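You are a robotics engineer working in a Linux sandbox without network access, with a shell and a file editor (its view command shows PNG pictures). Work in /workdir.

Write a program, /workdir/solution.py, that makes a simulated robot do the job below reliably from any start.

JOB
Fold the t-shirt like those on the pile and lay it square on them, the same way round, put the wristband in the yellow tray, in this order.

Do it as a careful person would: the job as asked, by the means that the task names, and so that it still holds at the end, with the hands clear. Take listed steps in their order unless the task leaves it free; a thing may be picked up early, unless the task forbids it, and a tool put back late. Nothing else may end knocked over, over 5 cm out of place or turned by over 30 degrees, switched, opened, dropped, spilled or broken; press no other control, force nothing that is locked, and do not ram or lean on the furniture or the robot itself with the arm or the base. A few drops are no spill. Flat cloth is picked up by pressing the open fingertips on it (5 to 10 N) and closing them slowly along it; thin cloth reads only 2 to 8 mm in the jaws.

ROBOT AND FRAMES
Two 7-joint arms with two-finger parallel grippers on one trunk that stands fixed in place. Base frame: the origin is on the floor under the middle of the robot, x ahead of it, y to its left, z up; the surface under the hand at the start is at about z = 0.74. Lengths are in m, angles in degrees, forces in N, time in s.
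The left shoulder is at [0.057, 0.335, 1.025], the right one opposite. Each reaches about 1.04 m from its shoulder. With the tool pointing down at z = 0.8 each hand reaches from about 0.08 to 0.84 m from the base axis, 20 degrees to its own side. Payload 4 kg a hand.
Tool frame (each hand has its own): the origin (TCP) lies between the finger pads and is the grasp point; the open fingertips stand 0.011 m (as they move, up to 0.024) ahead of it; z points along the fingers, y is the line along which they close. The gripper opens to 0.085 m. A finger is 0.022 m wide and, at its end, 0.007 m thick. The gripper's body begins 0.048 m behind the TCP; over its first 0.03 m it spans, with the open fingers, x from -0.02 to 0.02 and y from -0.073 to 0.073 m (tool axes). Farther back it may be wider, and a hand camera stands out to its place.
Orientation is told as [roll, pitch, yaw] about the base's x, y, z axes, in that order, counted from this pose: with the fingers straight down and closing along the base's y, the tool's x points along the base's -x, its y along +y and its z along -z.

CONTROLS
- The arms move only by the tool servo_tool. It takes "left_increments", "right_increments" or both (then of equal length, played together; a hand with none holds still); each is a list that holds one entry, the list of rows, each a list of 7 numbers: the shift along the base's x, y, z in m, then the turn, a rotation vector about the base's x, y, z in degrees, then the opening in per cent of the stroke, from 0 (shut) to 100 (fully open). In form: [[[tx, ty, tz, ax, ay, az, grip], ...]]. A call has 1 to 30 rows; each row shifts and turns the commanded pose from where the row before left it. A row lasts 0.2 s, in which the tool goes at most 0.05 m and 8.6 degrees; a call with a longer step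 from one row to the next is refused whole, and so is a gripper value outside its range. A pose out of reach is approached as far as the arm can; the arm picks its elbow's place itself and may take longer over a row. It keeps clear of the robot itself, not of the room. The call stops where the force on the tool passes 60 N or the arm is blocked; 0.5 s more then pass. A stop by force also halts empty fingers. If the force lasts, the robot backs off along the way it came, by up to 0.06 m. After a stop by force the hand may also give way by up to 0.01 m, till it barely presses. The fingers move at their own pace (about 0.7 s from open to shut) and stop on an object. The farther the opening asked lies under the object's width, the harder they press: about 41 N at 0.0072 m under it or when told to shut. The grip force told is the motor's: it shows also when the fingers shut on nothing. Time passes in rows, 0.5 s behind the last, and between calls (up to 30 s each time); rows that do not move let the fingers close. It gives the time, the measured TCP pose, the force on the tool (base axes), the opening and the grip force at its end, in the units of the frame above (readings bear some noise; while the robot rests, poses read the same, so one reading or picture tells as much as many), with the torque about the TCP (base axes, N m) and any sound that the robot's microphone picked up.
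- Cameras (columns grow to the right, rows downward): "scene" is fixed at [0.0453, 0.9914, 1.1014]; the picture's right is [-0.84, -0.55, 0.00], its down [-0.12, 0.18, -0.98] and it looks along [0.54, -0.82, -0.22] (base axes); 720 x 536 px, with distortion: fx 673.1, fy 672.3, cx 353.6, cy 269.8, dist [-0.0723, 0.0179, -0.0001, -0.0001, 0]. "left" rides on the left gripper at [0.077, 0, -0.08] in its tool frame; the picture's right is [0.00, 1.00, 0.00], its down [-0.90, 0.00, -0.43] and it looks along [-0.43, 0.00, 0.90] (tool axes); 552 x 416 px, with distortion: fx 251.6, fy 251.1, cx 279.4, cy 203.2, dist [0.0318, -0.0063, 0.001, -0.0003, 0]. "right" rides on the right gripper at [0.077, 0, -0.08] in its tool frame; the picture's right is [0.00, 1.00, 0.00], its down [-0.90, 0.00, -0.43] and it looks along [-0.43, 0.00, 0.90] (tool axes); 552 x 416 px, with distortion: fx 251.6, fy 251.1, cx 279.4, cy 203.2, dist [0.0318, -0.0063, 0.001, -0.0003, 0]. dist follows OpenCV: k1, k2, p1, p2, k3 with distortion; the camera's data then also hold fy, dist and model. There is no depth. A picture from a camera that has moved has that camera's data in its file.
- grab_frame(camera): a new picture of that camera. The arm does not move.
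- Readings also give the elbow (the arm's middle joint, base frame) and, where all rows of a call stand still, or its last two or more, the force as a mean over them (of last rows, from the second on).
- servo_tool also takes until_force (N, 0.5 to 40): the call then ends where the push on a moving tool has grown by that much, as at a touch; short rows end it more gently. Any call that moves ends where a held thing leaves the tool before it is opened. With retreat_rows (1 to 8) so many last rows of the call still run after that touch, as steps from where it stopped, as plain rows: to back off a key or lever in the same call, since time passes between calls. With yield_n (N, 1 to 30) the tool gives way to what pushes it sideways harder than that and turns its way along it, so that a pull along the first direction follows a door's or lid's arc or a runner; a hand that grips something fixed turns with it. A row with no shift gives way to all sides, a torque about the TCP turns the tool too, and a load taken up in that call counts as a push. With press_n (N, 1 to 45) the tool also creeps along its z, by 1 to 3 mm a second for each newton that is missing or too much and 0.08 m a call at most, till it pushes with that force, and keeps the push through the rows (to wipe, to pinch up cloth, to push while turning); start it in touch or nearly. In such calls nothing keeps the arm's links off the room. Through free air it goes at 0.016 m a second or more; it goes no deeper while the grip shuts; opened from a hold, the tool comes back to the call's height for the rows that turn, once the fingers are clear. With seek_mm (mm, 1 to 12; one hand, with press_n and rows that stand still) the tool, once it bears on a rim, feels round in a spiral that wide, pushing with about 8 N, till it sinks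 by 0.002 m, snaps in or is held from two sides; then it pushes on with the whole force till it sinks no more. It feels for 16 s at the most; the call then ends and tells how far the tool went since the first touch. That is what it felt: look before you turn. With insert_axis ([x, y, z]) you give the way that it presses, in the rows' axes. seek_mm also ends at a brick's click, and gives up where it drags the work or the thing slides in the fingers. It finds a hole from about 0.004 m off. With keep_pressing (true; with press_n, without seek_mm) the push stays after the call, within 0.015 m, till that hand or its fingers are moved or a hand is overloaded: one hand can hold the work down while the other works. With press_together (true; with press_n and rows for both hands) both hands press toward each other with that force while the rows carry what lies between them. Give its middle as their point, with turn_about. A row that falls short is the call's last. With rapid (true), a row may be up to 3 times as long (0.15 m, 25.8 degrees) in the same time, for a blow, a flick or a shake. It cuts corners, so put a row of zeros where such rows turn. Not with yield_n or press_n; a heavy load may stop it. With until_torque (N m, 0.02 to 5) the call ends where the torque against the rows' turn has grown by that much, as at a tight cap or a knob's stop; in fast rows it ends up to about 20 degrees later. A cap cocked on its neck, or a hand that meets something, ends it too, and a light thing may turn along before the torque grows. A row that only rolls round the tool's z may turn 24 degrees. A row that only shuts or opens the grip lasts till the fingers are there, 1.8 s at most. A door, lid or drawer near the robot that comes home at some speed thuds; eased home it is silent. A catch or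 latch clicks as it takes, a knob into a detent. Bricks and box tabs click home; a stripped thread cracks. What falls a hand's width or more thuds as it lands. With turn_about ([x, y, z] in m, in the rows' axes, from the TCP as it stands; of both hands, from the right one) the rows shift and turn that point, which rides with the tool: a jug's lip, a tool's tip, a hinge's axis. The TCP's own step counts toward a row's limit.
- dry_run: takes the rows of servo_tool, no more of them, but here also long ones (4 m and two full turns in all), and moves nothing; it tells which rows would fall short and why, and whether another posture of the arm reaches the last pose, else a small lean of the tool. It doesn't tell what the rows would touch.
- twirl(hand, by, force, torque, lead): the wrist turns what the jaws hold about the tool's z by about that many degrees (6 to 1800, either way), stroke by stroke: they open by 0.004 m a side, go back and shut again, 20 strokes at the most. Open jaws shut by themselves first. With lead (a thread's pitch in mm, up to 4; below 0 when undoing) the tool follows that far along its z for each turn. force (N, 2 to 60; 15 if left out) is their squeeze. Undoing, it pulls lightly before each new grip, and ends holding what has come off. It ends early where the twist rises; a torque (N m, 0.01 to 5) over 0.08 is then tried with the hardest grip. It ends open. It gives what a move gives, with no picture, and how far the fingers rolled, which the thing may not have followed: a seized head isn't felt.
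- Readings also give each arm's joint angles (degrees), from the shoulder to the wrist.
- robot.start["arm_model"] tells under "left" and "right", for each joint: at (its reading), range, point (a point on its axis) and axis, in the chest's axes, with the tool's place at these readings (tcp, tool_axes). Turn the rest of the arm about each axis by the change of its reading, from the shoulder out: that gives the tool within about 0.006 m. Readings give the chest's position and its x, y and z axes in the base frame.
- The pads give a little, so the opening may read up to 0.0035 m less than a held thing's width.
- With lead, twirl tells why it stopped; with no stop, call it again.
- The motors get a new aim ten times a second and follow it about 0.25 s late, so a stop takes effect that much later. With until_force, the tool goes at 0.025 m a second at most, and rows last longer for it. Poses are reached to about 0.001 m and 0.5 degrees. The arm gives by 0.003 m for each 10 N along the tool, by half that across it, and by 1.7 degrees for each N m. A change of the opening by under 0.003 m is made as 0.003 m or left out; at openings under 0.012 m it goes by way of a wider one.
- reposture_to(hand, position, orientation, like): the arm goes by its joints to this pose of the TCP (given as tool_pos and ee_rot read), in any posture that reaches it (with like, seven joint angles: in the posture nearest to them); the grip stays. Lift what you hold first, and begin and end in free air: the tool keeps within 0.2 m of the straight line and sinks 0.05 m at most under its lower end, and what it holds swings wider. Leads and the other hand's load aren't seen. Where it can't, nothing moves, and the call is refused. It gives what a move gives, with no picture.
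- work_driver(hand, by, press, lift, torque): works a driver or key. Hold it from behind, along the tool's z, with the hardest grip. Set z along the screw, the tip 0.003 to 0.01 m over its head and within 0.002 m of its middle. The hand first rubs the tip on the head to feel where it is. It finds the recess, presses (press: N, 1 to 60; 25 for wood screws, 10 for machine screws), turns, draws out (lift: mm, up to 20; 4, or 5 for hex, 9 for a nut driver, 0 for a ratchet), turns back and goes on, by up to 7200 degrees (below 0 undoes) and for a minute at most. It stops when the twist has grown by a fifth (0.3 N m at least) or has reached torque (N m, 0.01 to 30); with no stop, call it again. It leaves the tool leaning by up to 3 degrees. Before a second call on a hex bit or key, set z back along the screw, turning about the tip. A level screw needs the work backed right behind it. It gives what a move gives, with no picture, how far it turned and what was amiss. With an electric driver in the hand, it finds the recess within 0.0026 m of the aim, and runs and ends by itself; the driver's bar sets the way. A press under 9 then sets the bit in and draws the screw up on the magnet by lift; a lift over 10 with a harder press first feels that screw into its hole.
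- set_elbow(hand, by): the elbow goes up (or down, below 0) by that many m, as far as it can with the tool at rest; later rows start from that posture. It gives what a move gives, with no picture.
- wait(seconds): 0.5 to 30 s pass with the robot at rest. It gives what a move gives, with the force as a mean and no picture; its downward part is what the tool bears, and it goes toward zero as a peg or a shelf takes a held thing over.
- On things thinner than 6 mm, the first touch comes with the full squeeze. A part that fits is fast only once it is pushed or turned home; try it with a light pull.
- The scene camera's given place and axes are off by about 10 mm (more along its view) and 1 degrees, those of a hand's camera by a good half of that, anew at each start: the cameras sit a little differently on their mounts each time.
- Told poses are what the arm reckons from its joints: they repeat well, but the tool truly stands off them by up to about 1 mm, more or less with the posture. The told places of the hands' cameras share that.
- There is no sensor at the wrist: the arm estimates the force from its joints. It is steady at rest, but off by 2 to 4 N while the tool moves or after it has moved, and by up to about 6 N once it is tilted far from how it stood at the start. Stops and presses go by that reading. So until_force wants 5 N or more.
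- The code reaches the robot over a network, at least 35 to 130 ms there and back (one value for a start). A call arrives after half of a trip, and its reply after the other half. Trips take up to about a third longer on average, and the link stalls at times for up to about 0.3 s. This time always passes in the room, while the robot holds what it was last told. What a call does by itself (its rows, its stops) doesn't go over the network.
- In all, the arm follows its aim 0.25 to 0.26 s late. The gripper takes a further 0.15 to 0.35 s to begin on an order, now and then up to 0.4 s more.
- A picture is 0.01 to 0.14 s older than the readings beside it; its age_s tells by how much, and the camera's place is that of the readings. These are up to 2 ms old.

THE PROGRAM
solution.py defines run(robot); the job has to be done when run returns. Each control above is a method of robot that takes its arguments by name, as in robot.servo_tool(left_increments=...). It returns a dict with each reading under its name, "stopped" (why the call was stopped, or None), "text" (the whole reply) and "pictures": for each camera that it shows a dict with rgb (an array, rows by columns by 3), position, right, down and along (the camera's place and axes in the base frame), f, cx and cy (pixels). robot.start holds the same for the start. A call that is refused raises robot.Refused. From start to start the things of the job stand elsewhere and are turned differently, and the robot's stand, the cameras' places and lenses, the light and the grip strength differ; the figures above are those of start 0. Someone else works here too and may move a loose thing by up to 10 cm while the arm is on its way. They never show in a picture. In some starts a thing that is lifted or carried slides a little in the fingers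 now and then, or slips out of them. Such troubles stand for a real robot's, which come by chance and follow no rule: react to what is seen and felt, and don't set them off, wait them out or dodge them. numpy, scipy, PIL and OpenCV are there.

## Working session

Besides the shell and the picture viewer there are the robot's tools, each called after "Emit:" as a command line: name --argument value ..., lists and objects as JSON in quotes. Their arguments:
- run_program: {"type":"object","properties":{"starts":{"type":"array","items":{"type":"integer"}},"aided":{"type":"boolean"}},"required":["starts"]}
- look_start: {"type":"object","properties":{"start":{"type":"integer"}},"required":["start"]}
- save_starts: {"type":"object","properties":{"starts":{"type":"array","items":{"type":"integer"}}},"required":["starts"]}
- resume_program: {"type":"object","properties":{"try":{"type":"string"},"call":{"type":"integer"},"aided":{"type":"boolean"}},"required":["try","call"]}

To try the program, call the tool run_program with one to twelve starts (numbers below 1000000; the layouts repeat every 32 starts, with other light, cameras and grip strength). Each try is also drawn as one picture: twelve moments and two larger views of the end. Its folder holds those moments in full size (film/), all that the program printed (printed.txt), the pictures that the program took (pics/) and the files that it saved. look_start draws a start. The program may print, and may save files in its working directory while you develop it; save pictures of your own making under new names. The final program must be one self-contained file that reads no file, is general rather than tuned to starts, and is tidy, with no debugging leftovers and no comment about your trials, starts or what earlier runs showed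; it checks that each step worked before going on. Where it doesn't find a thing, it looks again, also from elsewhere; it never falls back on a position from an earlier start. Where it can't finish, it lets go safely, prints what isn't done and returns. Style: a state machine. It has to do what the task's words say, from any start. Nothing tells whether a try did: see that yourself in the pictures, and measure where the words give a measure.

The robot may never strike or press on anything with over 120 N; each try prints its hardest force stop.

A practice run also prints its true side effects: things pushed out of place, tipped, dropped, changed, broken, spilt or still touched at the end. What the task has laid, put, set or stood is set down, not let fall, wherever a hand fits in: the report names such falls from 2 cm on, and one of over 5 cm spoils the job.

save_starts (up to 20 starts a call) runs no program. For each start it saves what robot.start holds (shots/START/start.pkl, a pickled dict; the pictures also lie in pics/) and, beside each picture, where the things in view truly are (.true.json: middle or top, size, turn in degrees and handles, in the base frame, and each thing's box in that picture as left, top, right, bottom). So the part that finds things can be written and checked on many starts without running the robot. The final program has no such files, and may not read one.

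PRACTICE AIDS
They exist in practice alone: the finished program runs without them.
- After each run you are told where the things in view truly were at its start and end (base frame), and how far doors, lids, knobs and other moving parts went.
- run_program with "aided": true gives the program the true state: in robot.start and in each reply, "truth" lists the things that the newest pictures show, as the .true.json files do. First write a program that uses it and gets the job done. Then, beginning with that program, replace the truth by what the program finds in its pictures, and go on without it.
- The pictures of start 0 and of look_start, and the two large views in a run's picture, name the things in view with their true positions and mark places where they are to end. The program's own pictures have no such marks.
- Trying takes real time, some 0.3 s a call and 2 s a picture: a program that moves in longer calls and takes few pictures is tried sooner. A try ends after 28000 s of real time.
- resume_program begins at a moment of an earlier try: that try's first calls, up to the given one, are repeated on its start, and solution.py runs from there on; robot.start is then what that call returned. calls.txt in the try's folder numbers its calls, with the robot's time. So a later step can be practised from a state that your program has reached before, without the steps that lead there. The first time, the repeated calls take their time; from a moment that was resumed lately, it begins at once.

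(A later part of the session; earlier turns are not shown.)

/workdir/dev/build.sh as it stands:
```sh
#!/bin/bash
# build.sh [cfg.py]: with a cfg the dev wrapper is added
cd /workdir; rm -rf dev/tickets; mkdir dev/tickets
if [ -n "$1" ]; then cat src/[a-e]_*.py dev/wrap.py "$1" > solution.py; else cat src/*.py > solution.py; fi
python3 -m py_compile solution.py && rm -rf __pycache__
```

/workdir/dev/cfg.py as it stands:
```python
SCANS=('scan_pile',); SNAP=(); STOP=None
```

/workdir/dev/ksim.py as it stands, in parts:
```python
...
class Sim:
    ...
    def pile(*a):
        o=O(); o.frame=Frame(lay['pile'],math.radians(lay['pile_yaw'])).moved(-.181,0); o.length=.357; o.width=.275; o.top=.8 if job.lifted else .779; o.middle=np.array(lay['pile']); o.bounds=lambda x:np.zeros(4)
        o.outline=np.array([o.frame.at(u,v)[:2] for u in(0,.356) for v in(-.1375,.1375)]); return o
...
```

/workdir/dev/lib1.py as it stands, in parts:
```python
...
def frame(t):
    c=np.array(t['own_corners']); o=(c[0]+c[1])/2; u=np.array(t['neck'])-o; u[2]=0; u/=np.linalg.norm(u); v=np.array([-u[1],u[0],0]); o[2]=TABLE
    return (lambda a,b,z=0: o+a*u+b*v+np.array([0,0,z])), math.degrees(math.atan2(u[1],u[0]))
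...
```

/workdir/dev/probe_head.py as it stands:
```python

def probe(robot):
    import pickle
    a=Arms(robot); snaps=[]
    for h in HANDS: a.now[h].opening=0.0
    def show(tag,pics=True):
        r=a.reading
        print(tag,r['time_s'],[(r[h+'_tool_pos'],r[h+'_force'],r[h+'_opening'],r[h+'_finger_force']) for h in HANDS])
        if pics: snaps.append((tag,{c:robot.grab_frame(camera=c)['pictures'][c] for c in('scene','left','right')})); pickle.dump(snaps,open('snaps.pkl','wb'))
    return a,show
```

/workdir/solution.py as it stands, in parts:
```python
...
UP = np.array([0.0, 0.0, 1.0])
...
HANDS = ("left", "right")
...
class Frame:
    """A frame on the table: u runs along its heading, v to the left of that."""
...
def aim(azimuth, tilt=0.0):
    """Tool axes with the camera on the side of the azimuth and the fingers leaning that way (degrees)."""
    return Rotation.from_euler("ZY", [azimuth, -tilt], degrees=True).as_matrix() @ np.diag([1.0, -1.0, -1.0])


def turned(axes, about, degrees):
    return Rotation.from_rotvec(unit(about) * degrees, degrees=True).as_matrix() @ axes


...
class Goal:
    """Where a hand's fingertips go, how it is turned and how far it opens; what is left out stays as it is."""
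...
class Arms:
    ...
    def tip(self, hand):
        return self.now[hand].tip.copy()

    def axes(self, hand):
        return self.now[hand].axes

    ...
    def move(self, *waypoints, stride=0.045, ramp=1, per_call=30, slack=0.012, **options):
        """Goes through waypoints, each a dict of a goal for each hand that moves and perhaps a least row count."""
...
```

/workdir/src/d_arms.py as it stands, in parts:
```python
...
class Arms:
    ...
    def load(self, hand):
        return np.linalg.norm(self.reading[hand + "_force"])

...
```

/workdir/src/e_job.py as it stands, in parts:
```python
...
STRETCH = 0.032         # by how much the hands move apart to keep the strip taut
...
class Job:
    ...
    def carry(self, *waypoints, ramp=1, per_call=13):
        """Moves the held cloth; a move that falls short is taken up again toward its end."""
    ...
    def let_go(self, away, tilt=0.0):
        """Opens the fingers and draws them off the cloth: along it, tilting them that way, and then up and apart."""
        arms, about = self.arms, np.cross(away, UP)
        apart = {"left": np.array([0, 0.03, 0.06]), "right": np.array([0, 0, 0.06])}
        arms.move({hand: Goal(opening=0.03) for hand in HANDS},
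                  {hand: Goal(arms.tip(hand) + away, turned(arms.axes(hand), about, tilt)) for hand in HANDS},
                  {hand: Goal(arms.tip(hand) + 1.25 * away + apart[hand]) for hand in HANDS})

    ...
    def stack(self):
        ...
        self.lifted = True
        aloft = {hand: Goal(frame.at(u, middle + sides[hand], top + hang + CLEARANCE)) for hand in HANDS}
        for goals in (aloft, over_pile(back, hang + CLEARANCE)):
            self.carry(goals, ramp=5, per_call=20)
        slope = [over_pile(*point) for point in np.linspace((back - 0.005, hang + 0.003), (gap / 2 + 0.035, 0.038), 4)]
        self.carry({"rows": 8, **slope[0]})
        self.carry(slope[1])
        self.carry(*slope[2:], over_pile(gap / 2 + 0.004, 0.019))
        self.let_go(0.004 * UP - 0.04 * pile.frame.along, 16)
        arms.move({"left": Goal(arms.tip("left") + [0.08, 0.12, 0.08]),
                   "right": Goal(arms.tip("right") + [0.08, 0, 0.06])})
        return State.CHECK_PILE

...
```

Emit:
resume_program --try "034_start812" --call 82

```text
start 812: the program ran to its end; ended at 160 s after 16 calls; force stops 0; side effects: none; picture: runs/036_start812/film.png
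truly, at the start (base frame, m): blue antistatic t-shirt middle [0.6, 0.17, 0.742], its own corners (two of the hem, then the upper outer ends) [[0.233, -0.079, 0.742], [0.233, 0.419, 0.741], [0.783, 0.532, 0.742], [0.782, -0.192, 0.741]], the middle of its top edge [0.913, 0.17, 0.742], 100% lying open; wristband middle [0.617, 0.714, 0.75], turned 97.0 degrees; yellow tray top [0.695, -0.31, 0.744], turned -90.0 degrees; folded blue t-shirt middle [0.426, -0.344, 0.769], turned -89.0 degrees; folded blue t-shirt middle [0.444, -0.351, 0.749], turned -92.0 degrees; yellow tray middle [0.695, -0.31, 0.752], turned -90.0 degrees
truly, at the end (base frame, m): blue antistatic t-shirt middle [0.406, -0.341, 0.792], its own corners (two of the hem, then the upper outer ends) [[0.553, -0.247, 0.784], [0.57, -0.451, 0.784], [0.502, -0.39, 0.786], [0.518, -0.353, 0.793]], the middle of its top edge [0.585, -0.34, 0.781], 29% lying open; wristband middle [0.617, 0.714, 0.75], turned 97.0 degrees; yellow tray top [0.695, -0.31, 0.744], turned -90.0 degrees; folded blue t-shirt middle [0.426, -0.344, 0.769], turned -89.0 degrees; folded blue t-shirt middle [0.444, -0.351, 0.749], turned -92.0 degrees
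let go 155.2 [([0.2324, -0.2374, 0.885], [0.7, -6.9, 1.6], 0.0301, 0.1), ([0.2362, -0.425, 0.8851], [-2.0, 5.8, 0.2], 0.0304, 0.1)]
relaxed 156.7 [([0.233, -0.2853, 0.8836], [0.6, -0.8, 0.2], 0.0301, 0.2), ([0.2367, -0.4275, 0.8847], [-2.0, -0.8, 0.5], 0.0304, 0.1)]
wide 158.5 [([0.2329, -0.2852, 0.8837], [0.6, -0.6, 0.3], 0.0602, 0.0), ([0.2366, -0.4274, 0.8846], [-2.0, -0.8, 0.4], 0.0605, 0.1)]
up2 159.9 [([0.2334, -0.2849, 0.9447], [1.2, -0.2, -0.5], 0.0602, 0.0), ([0.236, -0.4274, 0.9444], [-0.6, -0.4, -1.0], 0.0605, 0.0)]
```

```bash
cd /workdir; cat > dev/snp.py <<'EOF'
import pickle,cv2,sys,numpy as np
rows=[]
for run in sys.argv[1:]:
  for tag,P in pickle.load(open('runs/%s/snaps.pkl'%run,'rb')):
    ims=[cv2.resize(P[c]['rgb'][...,::-1],(552,416)) for c in('scene','left','right')]
    im=np.hstack(ims).copy(); cv2.putText(im,tag,(5,25),0,.9,(0,0,255),2); rows.append(im)
cv2.imwrite('view/a.png',np.vstack(rows[:3]))
EOF
python3 dev/snp.py 036_start812
```

```text
(no output)
```

View /workdir/view/a.png

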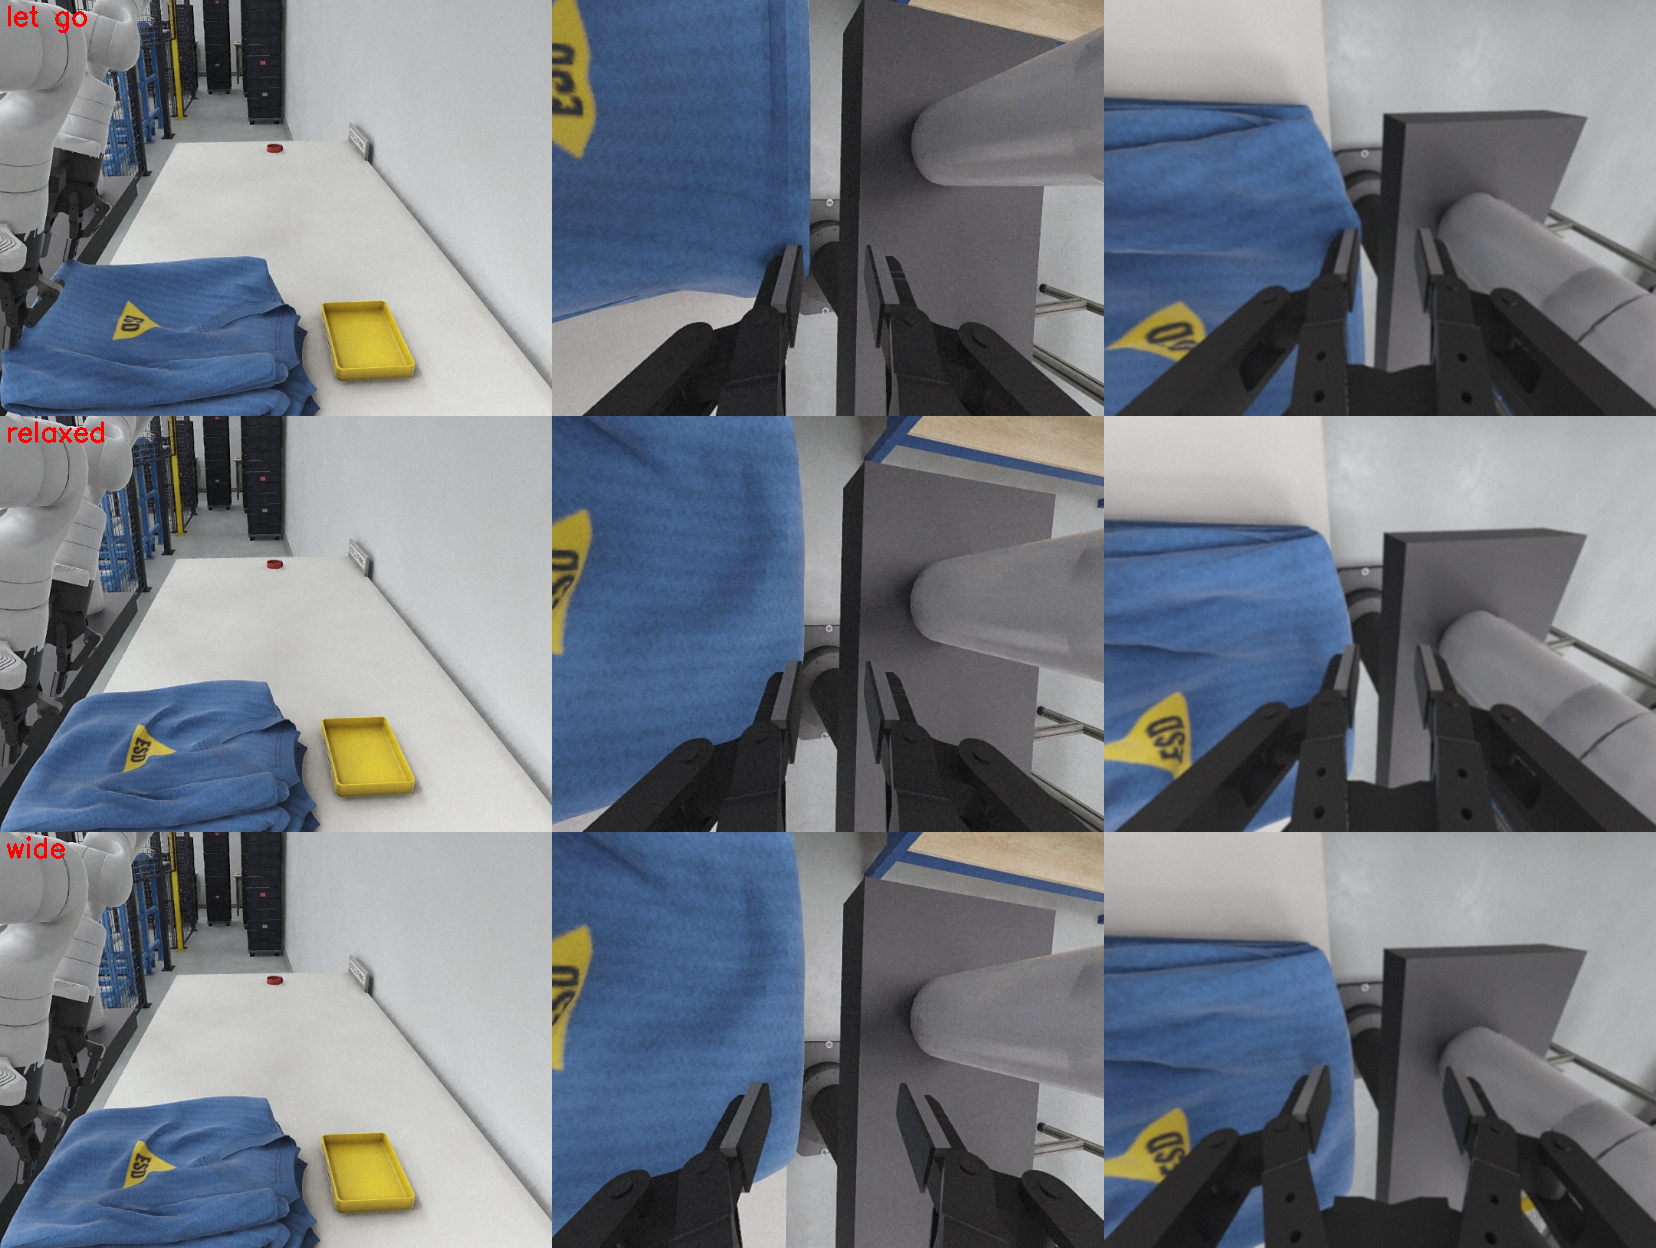

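```bash
cd /workdir && cat src/[a-e]_*.py dev/probe_head.py > solution.py; cat >> solution.py <<'EOF'
def run(robot):
    a,show=probe(robot)
    away=0.004*UP-0.04*Frame((0,0),0.018).along; about=np.cross(away,UP)
    a.move({h:Goal(opening=0.03) for h in HANDS},{h:Goal(a.tip(h)+away,turned(a.axes(h),about,16)) for h in HANDS},{h:Goal(a.tip(h)+1.25*away+0.06*UP) for h in HANDS}); show('let go')
    a.move({"left": Goal(a.tip("left") + [0.08, 0.15, 0.08]),"right": Goal(a.tip("right") + [0.08, 0, 0.06])}); show('away',False)
    a.move({'right':Goal((0.35,-.345,1.1),aim(0,10),0.0),'left':Goal((.5,.2,1.1))}); show('top')
EOF
```

```text
(no output)
```

Emit:
resume_program --try "034_start812" --call 82

```text
start 812: the program ran to its end; ended at 162 s after 9 calls; force stops 0; side effects: none; picture: runs/037_start812/film.png
truly, at the start (base frame, m): blue antistatic t-shirt middle [0.6, 0.17, 0.742], its own corners (two of the hem, then the upper outer ends) [[0.233, -0.079, 0.742], [0.233, 0.419, 0.741], [0.783, 0.532, 0.742], [0.782, -0.192, 0.741]], the middle of its top edge [0.913, 0.17, 0.742], 100% lying open; wristband middle [0.617, 0.714, 0.75], turned 97.0 degrees; yellow tray top [0.695, -0.31, 0.744], turned -90.0 degrees; folded blue t-shirt middle [0.426, -0.344, 0.769], turned -89.0 degrees; folded blue t-shirt middle [0.444, -0.351, 0.749], turned -92.0 degrees; yellow tray middle [0.695, -0.31, 0.752], turned -90.0 degrees
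truly, at the end (base frame, m): blue antistatic t-shirt middle [0.412, -0.344, 0.792], its own corners (two of the hem, then the upper outer ends) [[0.554, -0.247, 0.784], [0.574, -0.447, 0.783], [0.505, -0.389, 0.787], [0.521, -0.353, 0.791]], the middle of its top edge [0.591, -0.339, 0.781], 30% lying open; wristband middle [0.617, 0.714, 0.75], turned 97.0 degrees; yellow tray top [0.695, -0.31, 0.744], turned -90.0 degrees; folded blue t-shirt middle [0.426, -0.344, 0.769], turned -89.0 degrees; folded blue t-shirt middle [0.444, -0.351, 0.749], turned -92.0 degrees
let go 155.2 [([0.2327, -0.2651, 0.8843], [0.3, -0.7, 1.8], 0.0301, 0.1), ([0.2361, -0.4275, 0.8852], [-2.2, -0.6, 0.1], 0.0304, 0.1)]
away 157.9 [([0.3127, -0.1158, 0.9628], [1.7, -0.2, -0.4], 0.0301, 0.0), ([0.3159, -0.4284, 0.9442], [-1.9, 0.9, 0.7], 0.0304, 0.0)]
top 162.0 [([0.5048, 0.2133, 1.1169], [2.3, -0.7, 0.5], 0.0301, 0.0), ([0.3454, -0.3478, 1.1228], [-2.7, -1.0, -0.6], 0.0, 27.2)]
```

```bash
cd /workdir && cat src/[a-e]_*.py dev/probe_head.py > solution.py; cat >> solution.py <<'EOF'
def run(robot):
    a,show=probe(robot)
    F=Frame((0,0),0.018); away=0.004*UP-0.04*F.along; about=np.cross(away,UP)
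    a.move({'rows':2,'left':Goal(a.tip('left')-0.008*F.across),'right':Goal(a.tip('right')+0.008*F.across)}); show('relaxed',False)
    a.move({h:Goal(opening=0.03) for h in HANDS},{h:Goal(a.tip(h)+away,turned(a.axes(h),about,16)) for h in HANDS},{h:Goal(a.tip(h)+1.25*away+0.06*UP) for h in HANDS}); show('let go',False)
    a.move({"left": Goal(a.tip("left") + [0.08, 0.15, 0.08]),"right": Goal(a.tip("right") + [0.08, 0, 0.06])}); show('away',False)
    a.move({'right':Goal((0.35,-.345,1.1),aim(0,10),0.0),'left':Goal((.5,.2,1.1))}); show('top')
EOF
```

```text
(no output)
```

Emit:
resume_program --try "034_start812" --call 82

```text
start 812: the program ran to its end; ended at 160 s after 7 calls; force stops 0; side effects: none; picture: runs/038_start812/film.png
truly, at the start (base frame, m): blue antistatic t-shirt middle [0.6, 0.17, 0.742], its own corners (two of the hem, then the upper outer ends) [[0.233, -0.079, 0.742], [0.233, 0.419, 0.741], [0.783, 0.532, 0.742], [0.782, -0.192, 0.741]], the middle of its top edge [0.913, 0.17, 0.742], 100% lying open; wristband middle [0.617, 0.714, 0.75], turned 97.0 degrees; yellow tray top [0.695, -0.31, 0.744], turned -90.0 degrees; folded blue t-shirt middle [0.426, -0.344, 0.769], turned -89.0 degrees; folded blue t-shirt middle [0.444, -0.351, 0.749], turned -92.0 degrees; yellow tray middle [0.695, -0.31, 0.752], turned -90.0 degrees
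truly, at the end (base frame, m): blue antistatic t-shirt middle [0.415, -0.344, 0.792], its own corners (two of the hem, then the upper outer ends) [[0.554, -0.248, 0.784], [0.573, -0.45, 0.783], [0.506, -0.39, 0.787], [0.524, -0.354, 0.791]], the middle of its top edge [0.596, -0.343, 0.781], 30% lying open; wristband middle [0.617, 0.714, 0.75], turned 97.0 degrees; yellow tray top [0.695, -0.31, 0.744], turned -90.0 degrees; folded blue t-shirt middle [0.426, -0.344, 0.769], turned -89.0 degrees; folded blue t-shirt middle [0.444, -0.351, 0.749], turned -92.0 degrees
relaxed 152.6 [([0.2772, -0.2725, 0.8214], [2.7, -1.5, 2.0], 0.0061, 25.3), ([0.2794, -0.4179, 0.8217], [0.8, 2.0, 1.2], 0.0064, 28.6)]
let go 154.8 [([0.234, -0.273, 0.8841], [1.6, -0.7, 0.7], 0.0301, 0.0), ([0.2363, -0.419, 0.8849], [-1.7, -0.2, 0.6], 0.0304, 0.0)]
away 156.5 [([0.3131, -0.1232, 0.9643], [1.6, 0.6, 0.8], 0.0301, 0.0), ([0.3166, -0.4194, 0.9445], [-2.3, -1.2, 0.5], 0.0304, 0.1)]
top 159.8 [([0.5041, 0.2146, 1.1172], [2.1, -0.1, -0.5], 0.0301, 0.0), ([0.3462, -0.3466, 1.1234], [-1.5, -1.2, -1.2], 0.0, 27.1)]
```

```bash
cd /workdir; python3 - <<'EOF'
import pickle,cv2,numpy as np
ims=[]
for run in('037_start812','038_start812'):
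    tag,P=pickle.load(open('runs/%s/snaps.pkl'%run,'rb'))[-1]
    ims.append(np.vstack([cv2.resize(P['right']['rgb'][...,::-1],(828,624)),cv2.resize(P['scene']['rgb'][300:,:420,::-1],(828,465))]))
cv2.imwrite('view/a.png',np.hstack(ims))
EOF
```

```text
(no output)
```

View /workdir/view/a.png

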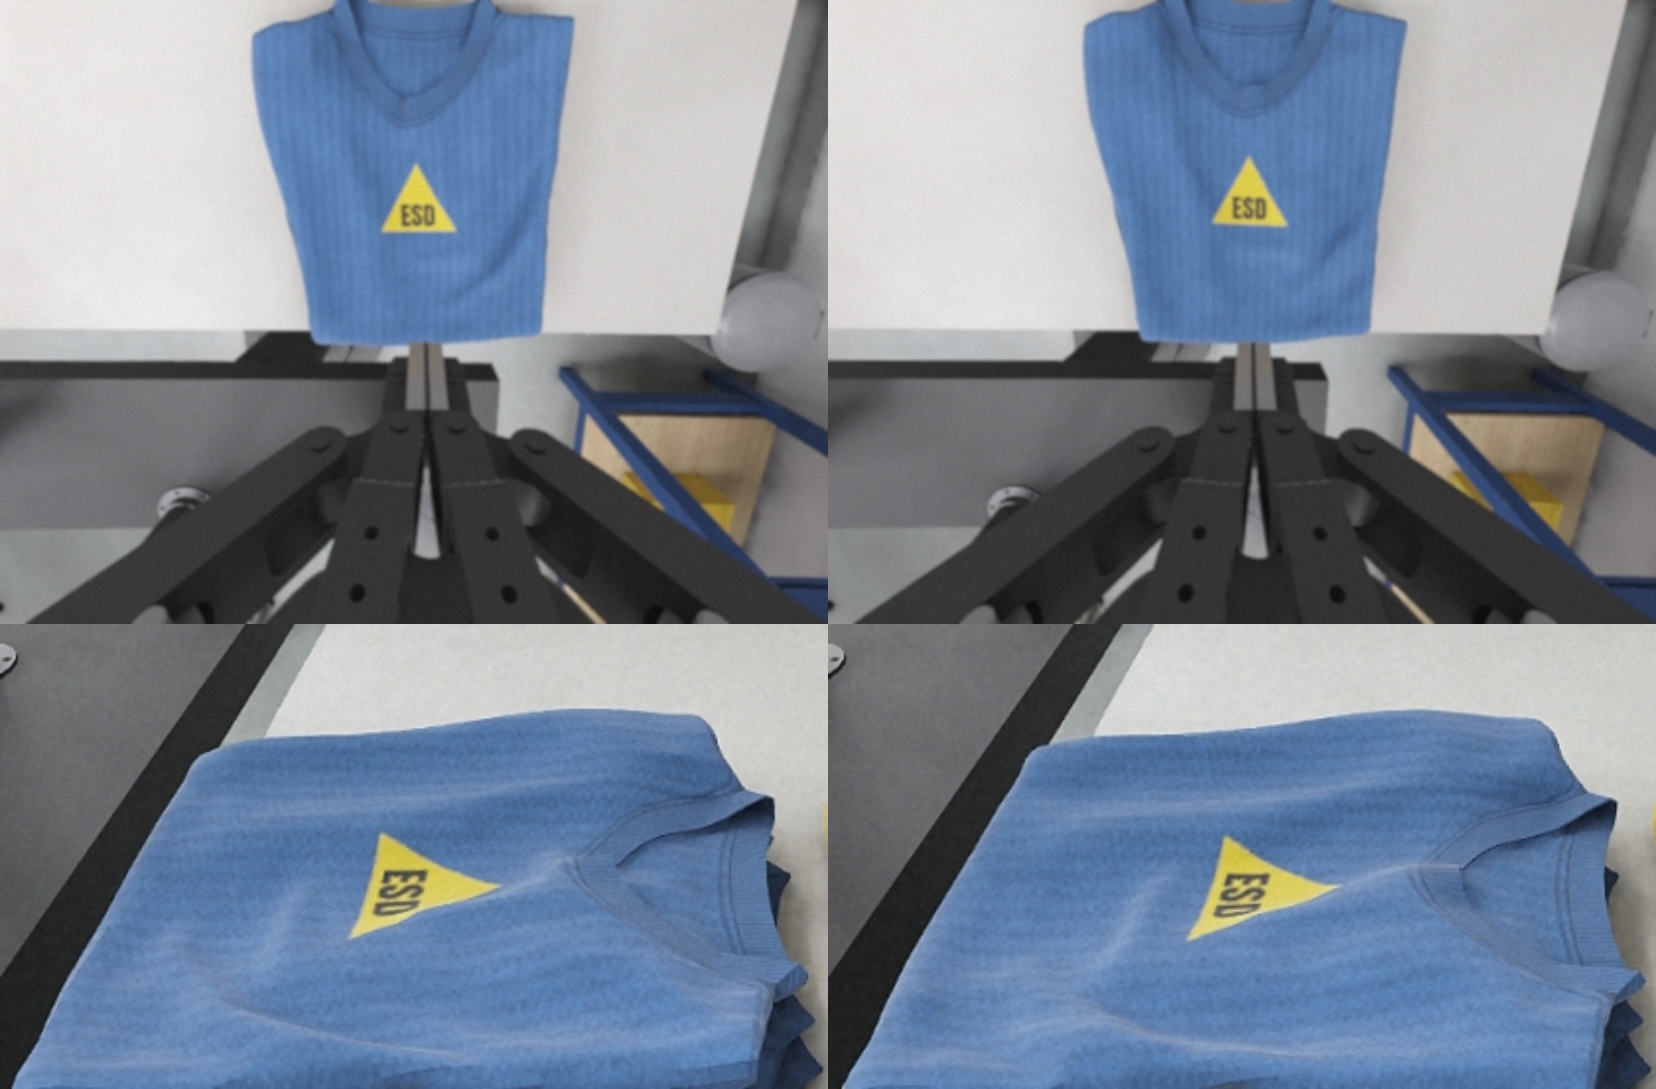

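```bash
cd /workdir && for r in 025 026 027 028 029 030 031; do f=$(ls -d runs/${r}_* | head -1)/solution.py; echo "== $r"; sed -n '/def let_go/,/# -----/p' $f | head -9; done; cat dev/pole.py; python3 - <<'EOF'
import pickle,numpy as np
L=pickle.load(open('/workdir/dev/layouts.pkl','rb'))
for n in sorted(range(32),key=lambda n:L[n]['pile'][0])[:16]: print(n,np.round(L[n]['pile'],3),round(L[n]['pile_yaw'],1))
EOF
```

```text
== 025
    def let_go(self, away):
        """Opens the fingers and draws them off the cloth, first along it and then up and apart."""
        arms = self.arms
        arms.move({hand: Goal(opening=0.03) for hand in HANDS},
                  {hand: Goal(arms.tip(hand) + away) for hand in HANDS},
                  {hand: Goal(arms.tip(hand) + 1.25 * away + [0, aside, 0.06]) for hand, aside in zip(HANDS, (0.03, 0))})

    # ------------------------------------------------------------------ folding
== 026
    def let_go(self, away):
        """Opens the fingers and draws them off the cloth, first along it and then up and apart."""
        arms = self.arms
        arms.move({hand: Goal(opening=0.03) for hand in HANDS},
                  {hand: Goal(arms.tip(hand) + away) for hand in HANDS},
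                  {hand: Goal(arms.tip(hand) + 1.25 * away + [0, aside, 0.06]) for hand, aside in zip(HANDS, (0.03, 0))})

    # ------------------------------------------------------------------ folding
== 027
    def let_go(self, away):
        """Opens the fingers and draws them off the cloth, first along it and then up and apart."""
        arms = self.arms
        arms.move({hand: Goal(opening=0.03) for hand in HANDS},
                  {hand: Goal(arms.tip(hand) + away) for hand in HANDS},
                  {hand: Goal(arms.tip(hand) + 1.25 * away + [0, aside, 0.06]) for hand, aside in zip(HANDS, (0.03, 0))})

    # ------------------------------------------------------------------ folding
== 028
    def let_go(self, away):
        """Opens the fingers and draws them off the cloth, first along it and then up and apart."""
        arms = self.arms
        arms.move({hand: Goal(opening=0.03) for hand in HANDS},
                  {hand: Goal(arms.tip(hand) + away) for hand in HANDS},
                  {hand: Goal(arms.tip(hand) + 1.25 * away + [0, aside, 0.06]) for hand, aside in zip(HANDS, (0.03, 0))})

    # ------------------------------------------------------------------ folding
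== 029
== 030
    def let_go(self, away, tilt=0.0):
        """Opens the fingers and draws them off the cloth: along it, tilting them that way, and then up and apart."""
        arms = self.arms
        arms.move({hand: Goal(opening=0.03) for hand in HANDS},
                  {hand: Goal(arms.tip(hand) + away, turned(arms.axes(hand), np.cross(away, UP), tilt)) for hand in HANDS},
                  {hand: Goal(arms.tip(hand) + 1.25 * away + [0, aside, 0.06]) for hand, aside in zip(HANDS, (0.03, 0))})

    # ------------------------------------------------------------------ folding
== 031
    def let_go(self, away, tilt=0.0):
        """Opens the fingers and draws them off the cloth: along it, tilting them that way, and then up and apart."""
        arms, about = self.arms, np.cross(away, UP)
        apart = {"left": np.array([0, 0.03, 0.06]), "right": np.array([0, 0, 0.06])}
        arms.move({hand: Goal(opening=0.03) for hand in HANDS},
                  {hand: Goal(arms.tip(hand) + away, turned(arms.axes(hand), about, tilt)) for hand in HANDS},
                  {hand: Goal(arms.tip(hand) + 1.25 * away + apart[hand]) for hand in HANDS})

    # ------------------------------------------------------------------ folding
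import sys,pickle,glob; sys.path.insert(0,'/workdir/dev'); from kin import *
def pole(h,q):
    out=[]
    for k,(a,b,r) in links(h,q).items():
        P=a+np.linspace(0,1,40)[:,None]*(b-a); d=np.hypot(P[:,0],P[:,1]); out.append((round(float(d.min()),3),k,round(float(P[d.argmin(),2]),2)))
    return min(out)
if __name__=='__main__':
  for f in sorted(glob.glob('/workdir/runs/02[1367]_*/log.pkl')):
    L=pickle.load(open(f,'rb')); b=min((pole(h,r[h+'_joint angles']),h,t,np.round(r[h+'_joint angles']).astype(int).tolist()) for t,r in L if 'left_joint angles' in r for h in('left','right'))
    n=int(f.split('start')[1].split('/')[0])
    if b[0][0]<.20: print(n,'L%d'%(n%32),b)
27 [ 0.369 -0.451] 1.0
20 [ 0.37 -0.45] 1.0
8 [ 0.373 -0.467] 1.0
2 [ 0.375 -0.57 ] 1
10 [ 0.375 -0.42 ] 1
14 [ 0.375 -0.52 ] 1
16 [ 0.375 -0.502] 1.0
1 [ 0.377 -0.516] 1.0
5 [ 0.377 -0.516] 1.0
7 [ 0.377 -0.516] 1.0
18 [ 0.377 -0.466] 1.0
19 [ 0.377 -0.466] 1.0
23 [ 0.377 -0.516] 1.0
25 [ 0.377 -0.366] 1.0
28 [ 0.377 -0.516] 1.0
17 [ 0.42  -0.442] 1.0
```

```bash
cd /workdir && python3 - <<'EOF'
p='src/e_job.py'; s=open(p).read()
old=s[s.index("    def let_go(self"):s.index("    # ------------------------------------------------------------------ folding")]
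new='''    def let_go(self, away, tilt=0.0, apart=0.03):
        """Opens the fingers and draws them off the cloth: along it, tilting them that way, and then up and apart."""
        arms, about = self.arms, np.cross(away, UP)
        rise = {"left": np.array([0, apart, 0.06]), "right": np.array([0, 0, 0.06])}
        arms.move({hand: Goal(opening=0.03) for hand in HANDS},
                  {hand: Goal(arms.tip(hand) + away, turned(arms.axes(hand), about, tilt)) for hand in HANDS},
                  {hand: Goal(arms.tip(hand) + 1.25 * away + rise[hand]) for hand in HANDS})

'''
s=s.replace(old,new)
s=s.replace('''        self.let_go(0.004 * UP - 0.04 * pile.frame.along, 16)
        arms.move({"left": Goal(arms.tip("left") + [0.08, 0.12, 0.08]),
''','''        # Taut cloth would stay hooked on the open fingertips: the hands ease it, and part only when well above it.
        self.carry({"rows": 2, **{hand: Goal(arms.tip(hand) - way * STRETCH / 4 * pile.frame.across)
                                  for hand, way in zip(HANDS, (1, -1))}})
        self.let_go(0.004 * UP - 0.04 * pile.frame.along, tilt=16, apart=0.0)
        arms.move({"left": Goal(arms.tip("left") + [0.08, 0.15, 0.08]),
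''')
open(p,'w').write(s)
EOF
dev/build.sh; awk 'length>120' solution.py; python3 dev/ksim.py 10 27 20 8 25 6 12 9; python3 - <<'EOF'
import json,glob
for n in (0,13,10,25):
    for f in glob.glob('/workdir/shots/%d/**/*.true.json'%n,recursive=True)[:3]:
        j=json.load(open(f))
        for t in (j if isinstance(j,list) else j.get('things',j.get('truth',[]))):
            if 'folded' in t['name']: print(n,{k:v for k,v in t.items() if k!='box'})
EOF
cat dev/fin.py
```

```text
10 t183 turn 0.08 f-u lim 7l4 j6 25 P0.20 | tuck 0.14 w-u lim 7l4 j6 0 P0.20 | stac 0.00 c-w lim 2r6 j6 25 P0.23
27 t186 turn 0.08 f-u lim 7l4 j6 26 P0.20 | tuck 0.14 w-u lim 8l4 j6 0 P0.19 | stac 0.00 c-w lim 1r6 j6 24 P0.22
20 t186 turn 0.08 f-u lim 7l4 j6 26 P0.20 | tuck 0.14 w-u lim 8l4 j6 0 P0.20 | stac 0.00 c-w lim 1r6 j6 24 P0.22
 8 t186 turn 0.06 w-u lim 7l4 j6 25 P0.20 | tuck 0.14 w-u lim 8l4 j6 0 P0.20 | stac 0.01 c-w lim 0r6 j6 23 P0.22
25 t181 turn 0.08 f-u lim 7l4 j6 24 P0.21 | tuck 0.14 w-u lim 7l4 j6 0 P0.20 | stac 0.00 c-w lim 4r6 j6 24 P0.25
 6 t187 turn 0.01 w-u lim 14r6 j6 34 P0.25 | tuck 0.09 w-u lim 8l4 j6 -11 P0.27 | stac 0.03 c-w lim 3r6 j6 12 P0.21
12 t181 turn 0.08 f-u lim 10l4 j6 23 P0.26 | tuck 0.14 w-u lim 8l4 j6 -1 P0.24 | stac -0.00 c-w lim 1r6 j6 27 P0.27
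 9 t181 turn 0.07 f-u lim 10l4 j6 23 P0.26 | tuck 0.13 w-u lim 7l4 j6 -3 P0.24 | stac -0.00 c-w lim 2r6 j6 25 P0.27
0 {'name': 'folded blue t-shirt', 'centre': [0.427, -0.516, 0.769], 'size': [0.286, 0.372, 0.02], 'yaw': -89.0, 'tilt': 0, 'foot_top_z': [0.76, 0.779]}
0 {'name': 'folded blue t-shirt', 'centre': [0.427, -0.516, 0.769], 'size': [0.286, 0.372, 0.02], 'yaw': -89.0, 'tilt': 0, 'foot_top_z': [0.76, 0.779]}
0 {'name': 'folded blue t-shirt', 'centre': [0.427, -0.516, 0.769], 'size': [0.286, 0.372, 0.02], 'yaw': -89.0, 'tilt': 0, 'foot_top_z': [0.76, 0.779]}
13 {'name': 'folded blue t-shirt', 'centre': [0.476, -0.484, 0.769], 'size': [0.286, 0.372, 0.02], 'yaw': -87.0, 'tilt': 0, 'foot_top_z': [0.76, 0.779]}
13 {'name': 'folded blue t-shirt', 'centre': [0.493, -0.488, 0.749], 'size': [0.286, 0.372, 0.02], 'yaw': -90.0, 'tilt': 0, 'foot_top_z': [0.736, 0.762]}
13 {'name': 'folded blue t-shirt', 'centre': [0.476, -0.484, 0.769], 'size': [0.286, 0.372, 0.02], 'yaw': -87.0, 'tilt': 0, 'foot_top_z': [0.76, 0.779]}
13 {'name': 'folded blue t-shirt', 'centre': [0.493, -0.488, 0.749], 'size': [0.286, 0.372, 0.02], 'yaw': -90.0, 'tilt': 0, 'foot_top_z': [0.736, 0.762]}
13 {'name': 'folded blue t-shirt', 'centre': [0.476, -0.484, 0.769], 'size': [0.286, 0.372, 0.02], 'yaw': -87.0, 'tilt': 0, 'foot_top_z': [0.76, 0.779]}
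13 {'name': 'folded blue t-shirt', 'centre': [0.493, -0.488, 0.749], 'size': [0.286, 0.372, 0.02], 'yaw': -90.0, 'tilt': 0, 'foot_top_z': [0.736, 0.762]}
25 {'name': 'folded blue t-shirt', 'centre': [0.377, -0.366, 0.769], 'size': [0.286, 0.372, 0.02], 'yaw': -89.0, 'tilt': 0, 'foot_top_z': [0.76, 0.779]}
25 {'name': 'folded blue t-shirt', 'centre': [0.395, -0.373, 0.749], 'size': [0.286, 0.372, 0.02], 'yaw': -91.0, 'tilt': 0, 'foot_top_z': [0.736, 0.762]}
25 {'name': 'folded blue t-shirt', 'centre': [0.377, -0.366, 0.769], 'size': [0.286, 0.372, 0.02], 'yaw': -89.0, 'tilt': 0, 'foot_top_z': [0.76, 0.779]}
25 {'name': 'folded blue t-shirt', 'centre': [0.395, -0.373, 0.749], 'size': [0.286, 0.372, 0.02], 'yaw': -91.0, 'tilt': 0, 'foot_top_z': [0.736, 0.762]}
25 {'name': 'folded blue t-shirt', 'centre': [0.377, -0.366, 0.769], 'size': [0.286, 0.372, 0.02], 'yaw': -89.0, 'tilt': 0, 'foot_top_z': [0.76, 0.779]}
25 {'name': 'folded blue t-shirt', 'centre': [0.395, -0.373, 0.749], 'size': [0.286, 0.372, 0.02], 'yaw': -91.0, 'tilt': 0, 'foot_top_z': [0.736, 0.762]}
"""fin.py out runs...: measures a clean run from its saved pictures only"""
import sys,os,json,pickle,glob
exec(''.join(open('/workdir/src/'+f).read() for f in('a_head.py','b_sight.py','c_measure.py')))
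LAY=pickle.load(open('/workdir/dev/layouts.pkl','rb')); ims=[]
def load(f):
    p={k:np.array(v) if isinstance(v,list) and k!='dist' else v for k,v in json.load(open(f[:-4]+'.json')).items()}
    p['rgb']=cv2.imread(f)[...,::-1].copy(); return f.split('_')[-1][:-4],p
for run in sys.argv[2:]:
    n=int(run.split('start')[1]); lay=LAY[n%32]
    pics=[load(f) for f in sorted(glob.glob('/workdir/runs/%s/pics/*.png'%run)) if not os.path.basename(f).startswith('000')]
    views=[View(c,p) for c,p in pics[:6]]; M={h:np.zeros(6) for h in HANDS}; top=TopView(views,M); M=calibrate(views,top.xy[top.cloths()[0]])
    look=[View(c,p) for c,p in pics if c=='right' and p['position'][2]>1.325]
    try: before=Pile(look[:2][::-1],M,np.array(lay['pile'][:2])); after=Pile(look[-2:][::-1],M,before.middle)
    except Setback as e: print(n,'no measure:',e); continue
    b0,b1=before.bounds(before.outline),before.bounds(after.outline); P=before.frame.local(after.outline)
    us=np.arange(.025,.335,.004); side=[np.array([(s*P[np.abs(P[:,0]-u)<.003,1]).max() for u in us]) for s in(1,-1)]
    out=[np.percentile(x,98)-np.median(x) for x in side]; F=before.frame
    res=.0012; U,V=np.meshgrid(np.arange(.41,-.04,-res),np.arange(.19,-.19,-res),indexing='ij'); XY=F.origin+U[...,None]*F.along[:2]+V[...,None]*F.across[:2]
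    v=look[-1]; a,b=v.project(np.dstack([XY,np.full(U.shape,after.top-.004)]),M['right']); im=cv2.remap(v.picture['rgb'][...,::-1].copy(),a,b,cv2.INTER_CUBIC)
    em=(cv2.remap(v.maps['yellow'],a,b,cv2.INTER_LINEAR)>.15)&(U<.3)&(U>.05)&(np.abs(V)<.1)
    j=lambda x:' '.join('%+3.0f'%(1000*y) for y in x)
    print('%d L%-2d edges(front right back left) %s | size L,W %s | out L,R %s | emblem %s | turn %+.1f | grown %.0f'%(n,n%32,j(b1-b0),j((b1-b0)[2:]-(b1-b0)[:2]),j(out),j([V[em].mean()]),after.frame.heading-F.heading,1000*(after.top-before.top)))
    im=np.clip(im*(115/np.median(im[100:280,80:240])),0,255).astype('u1'); px=lambda u,w:(int((.19-w)/res),int((.41-u)/res))
    cv2.rectangle(im,px(b0[2],b0[3]),px(b0[0],b0[1]),(0,0,255),1); cv2.putText(im,str(n),(4,18),0,.6,(0,0,255),2); ims.append(im)
ims+=[ims[0]*0]*(-len(ims)%4); cv2.imwrite(sys.argv[1],np.vstack([np.hstack(ims[i:i+4]) for i in range(0,len(ims),4)]))
```

```bash
cd /workdir && dev/build.sh && cp solution.py dev/old/clean039.py && cp -r src dev/old/src039
```

```text
(no output)
```

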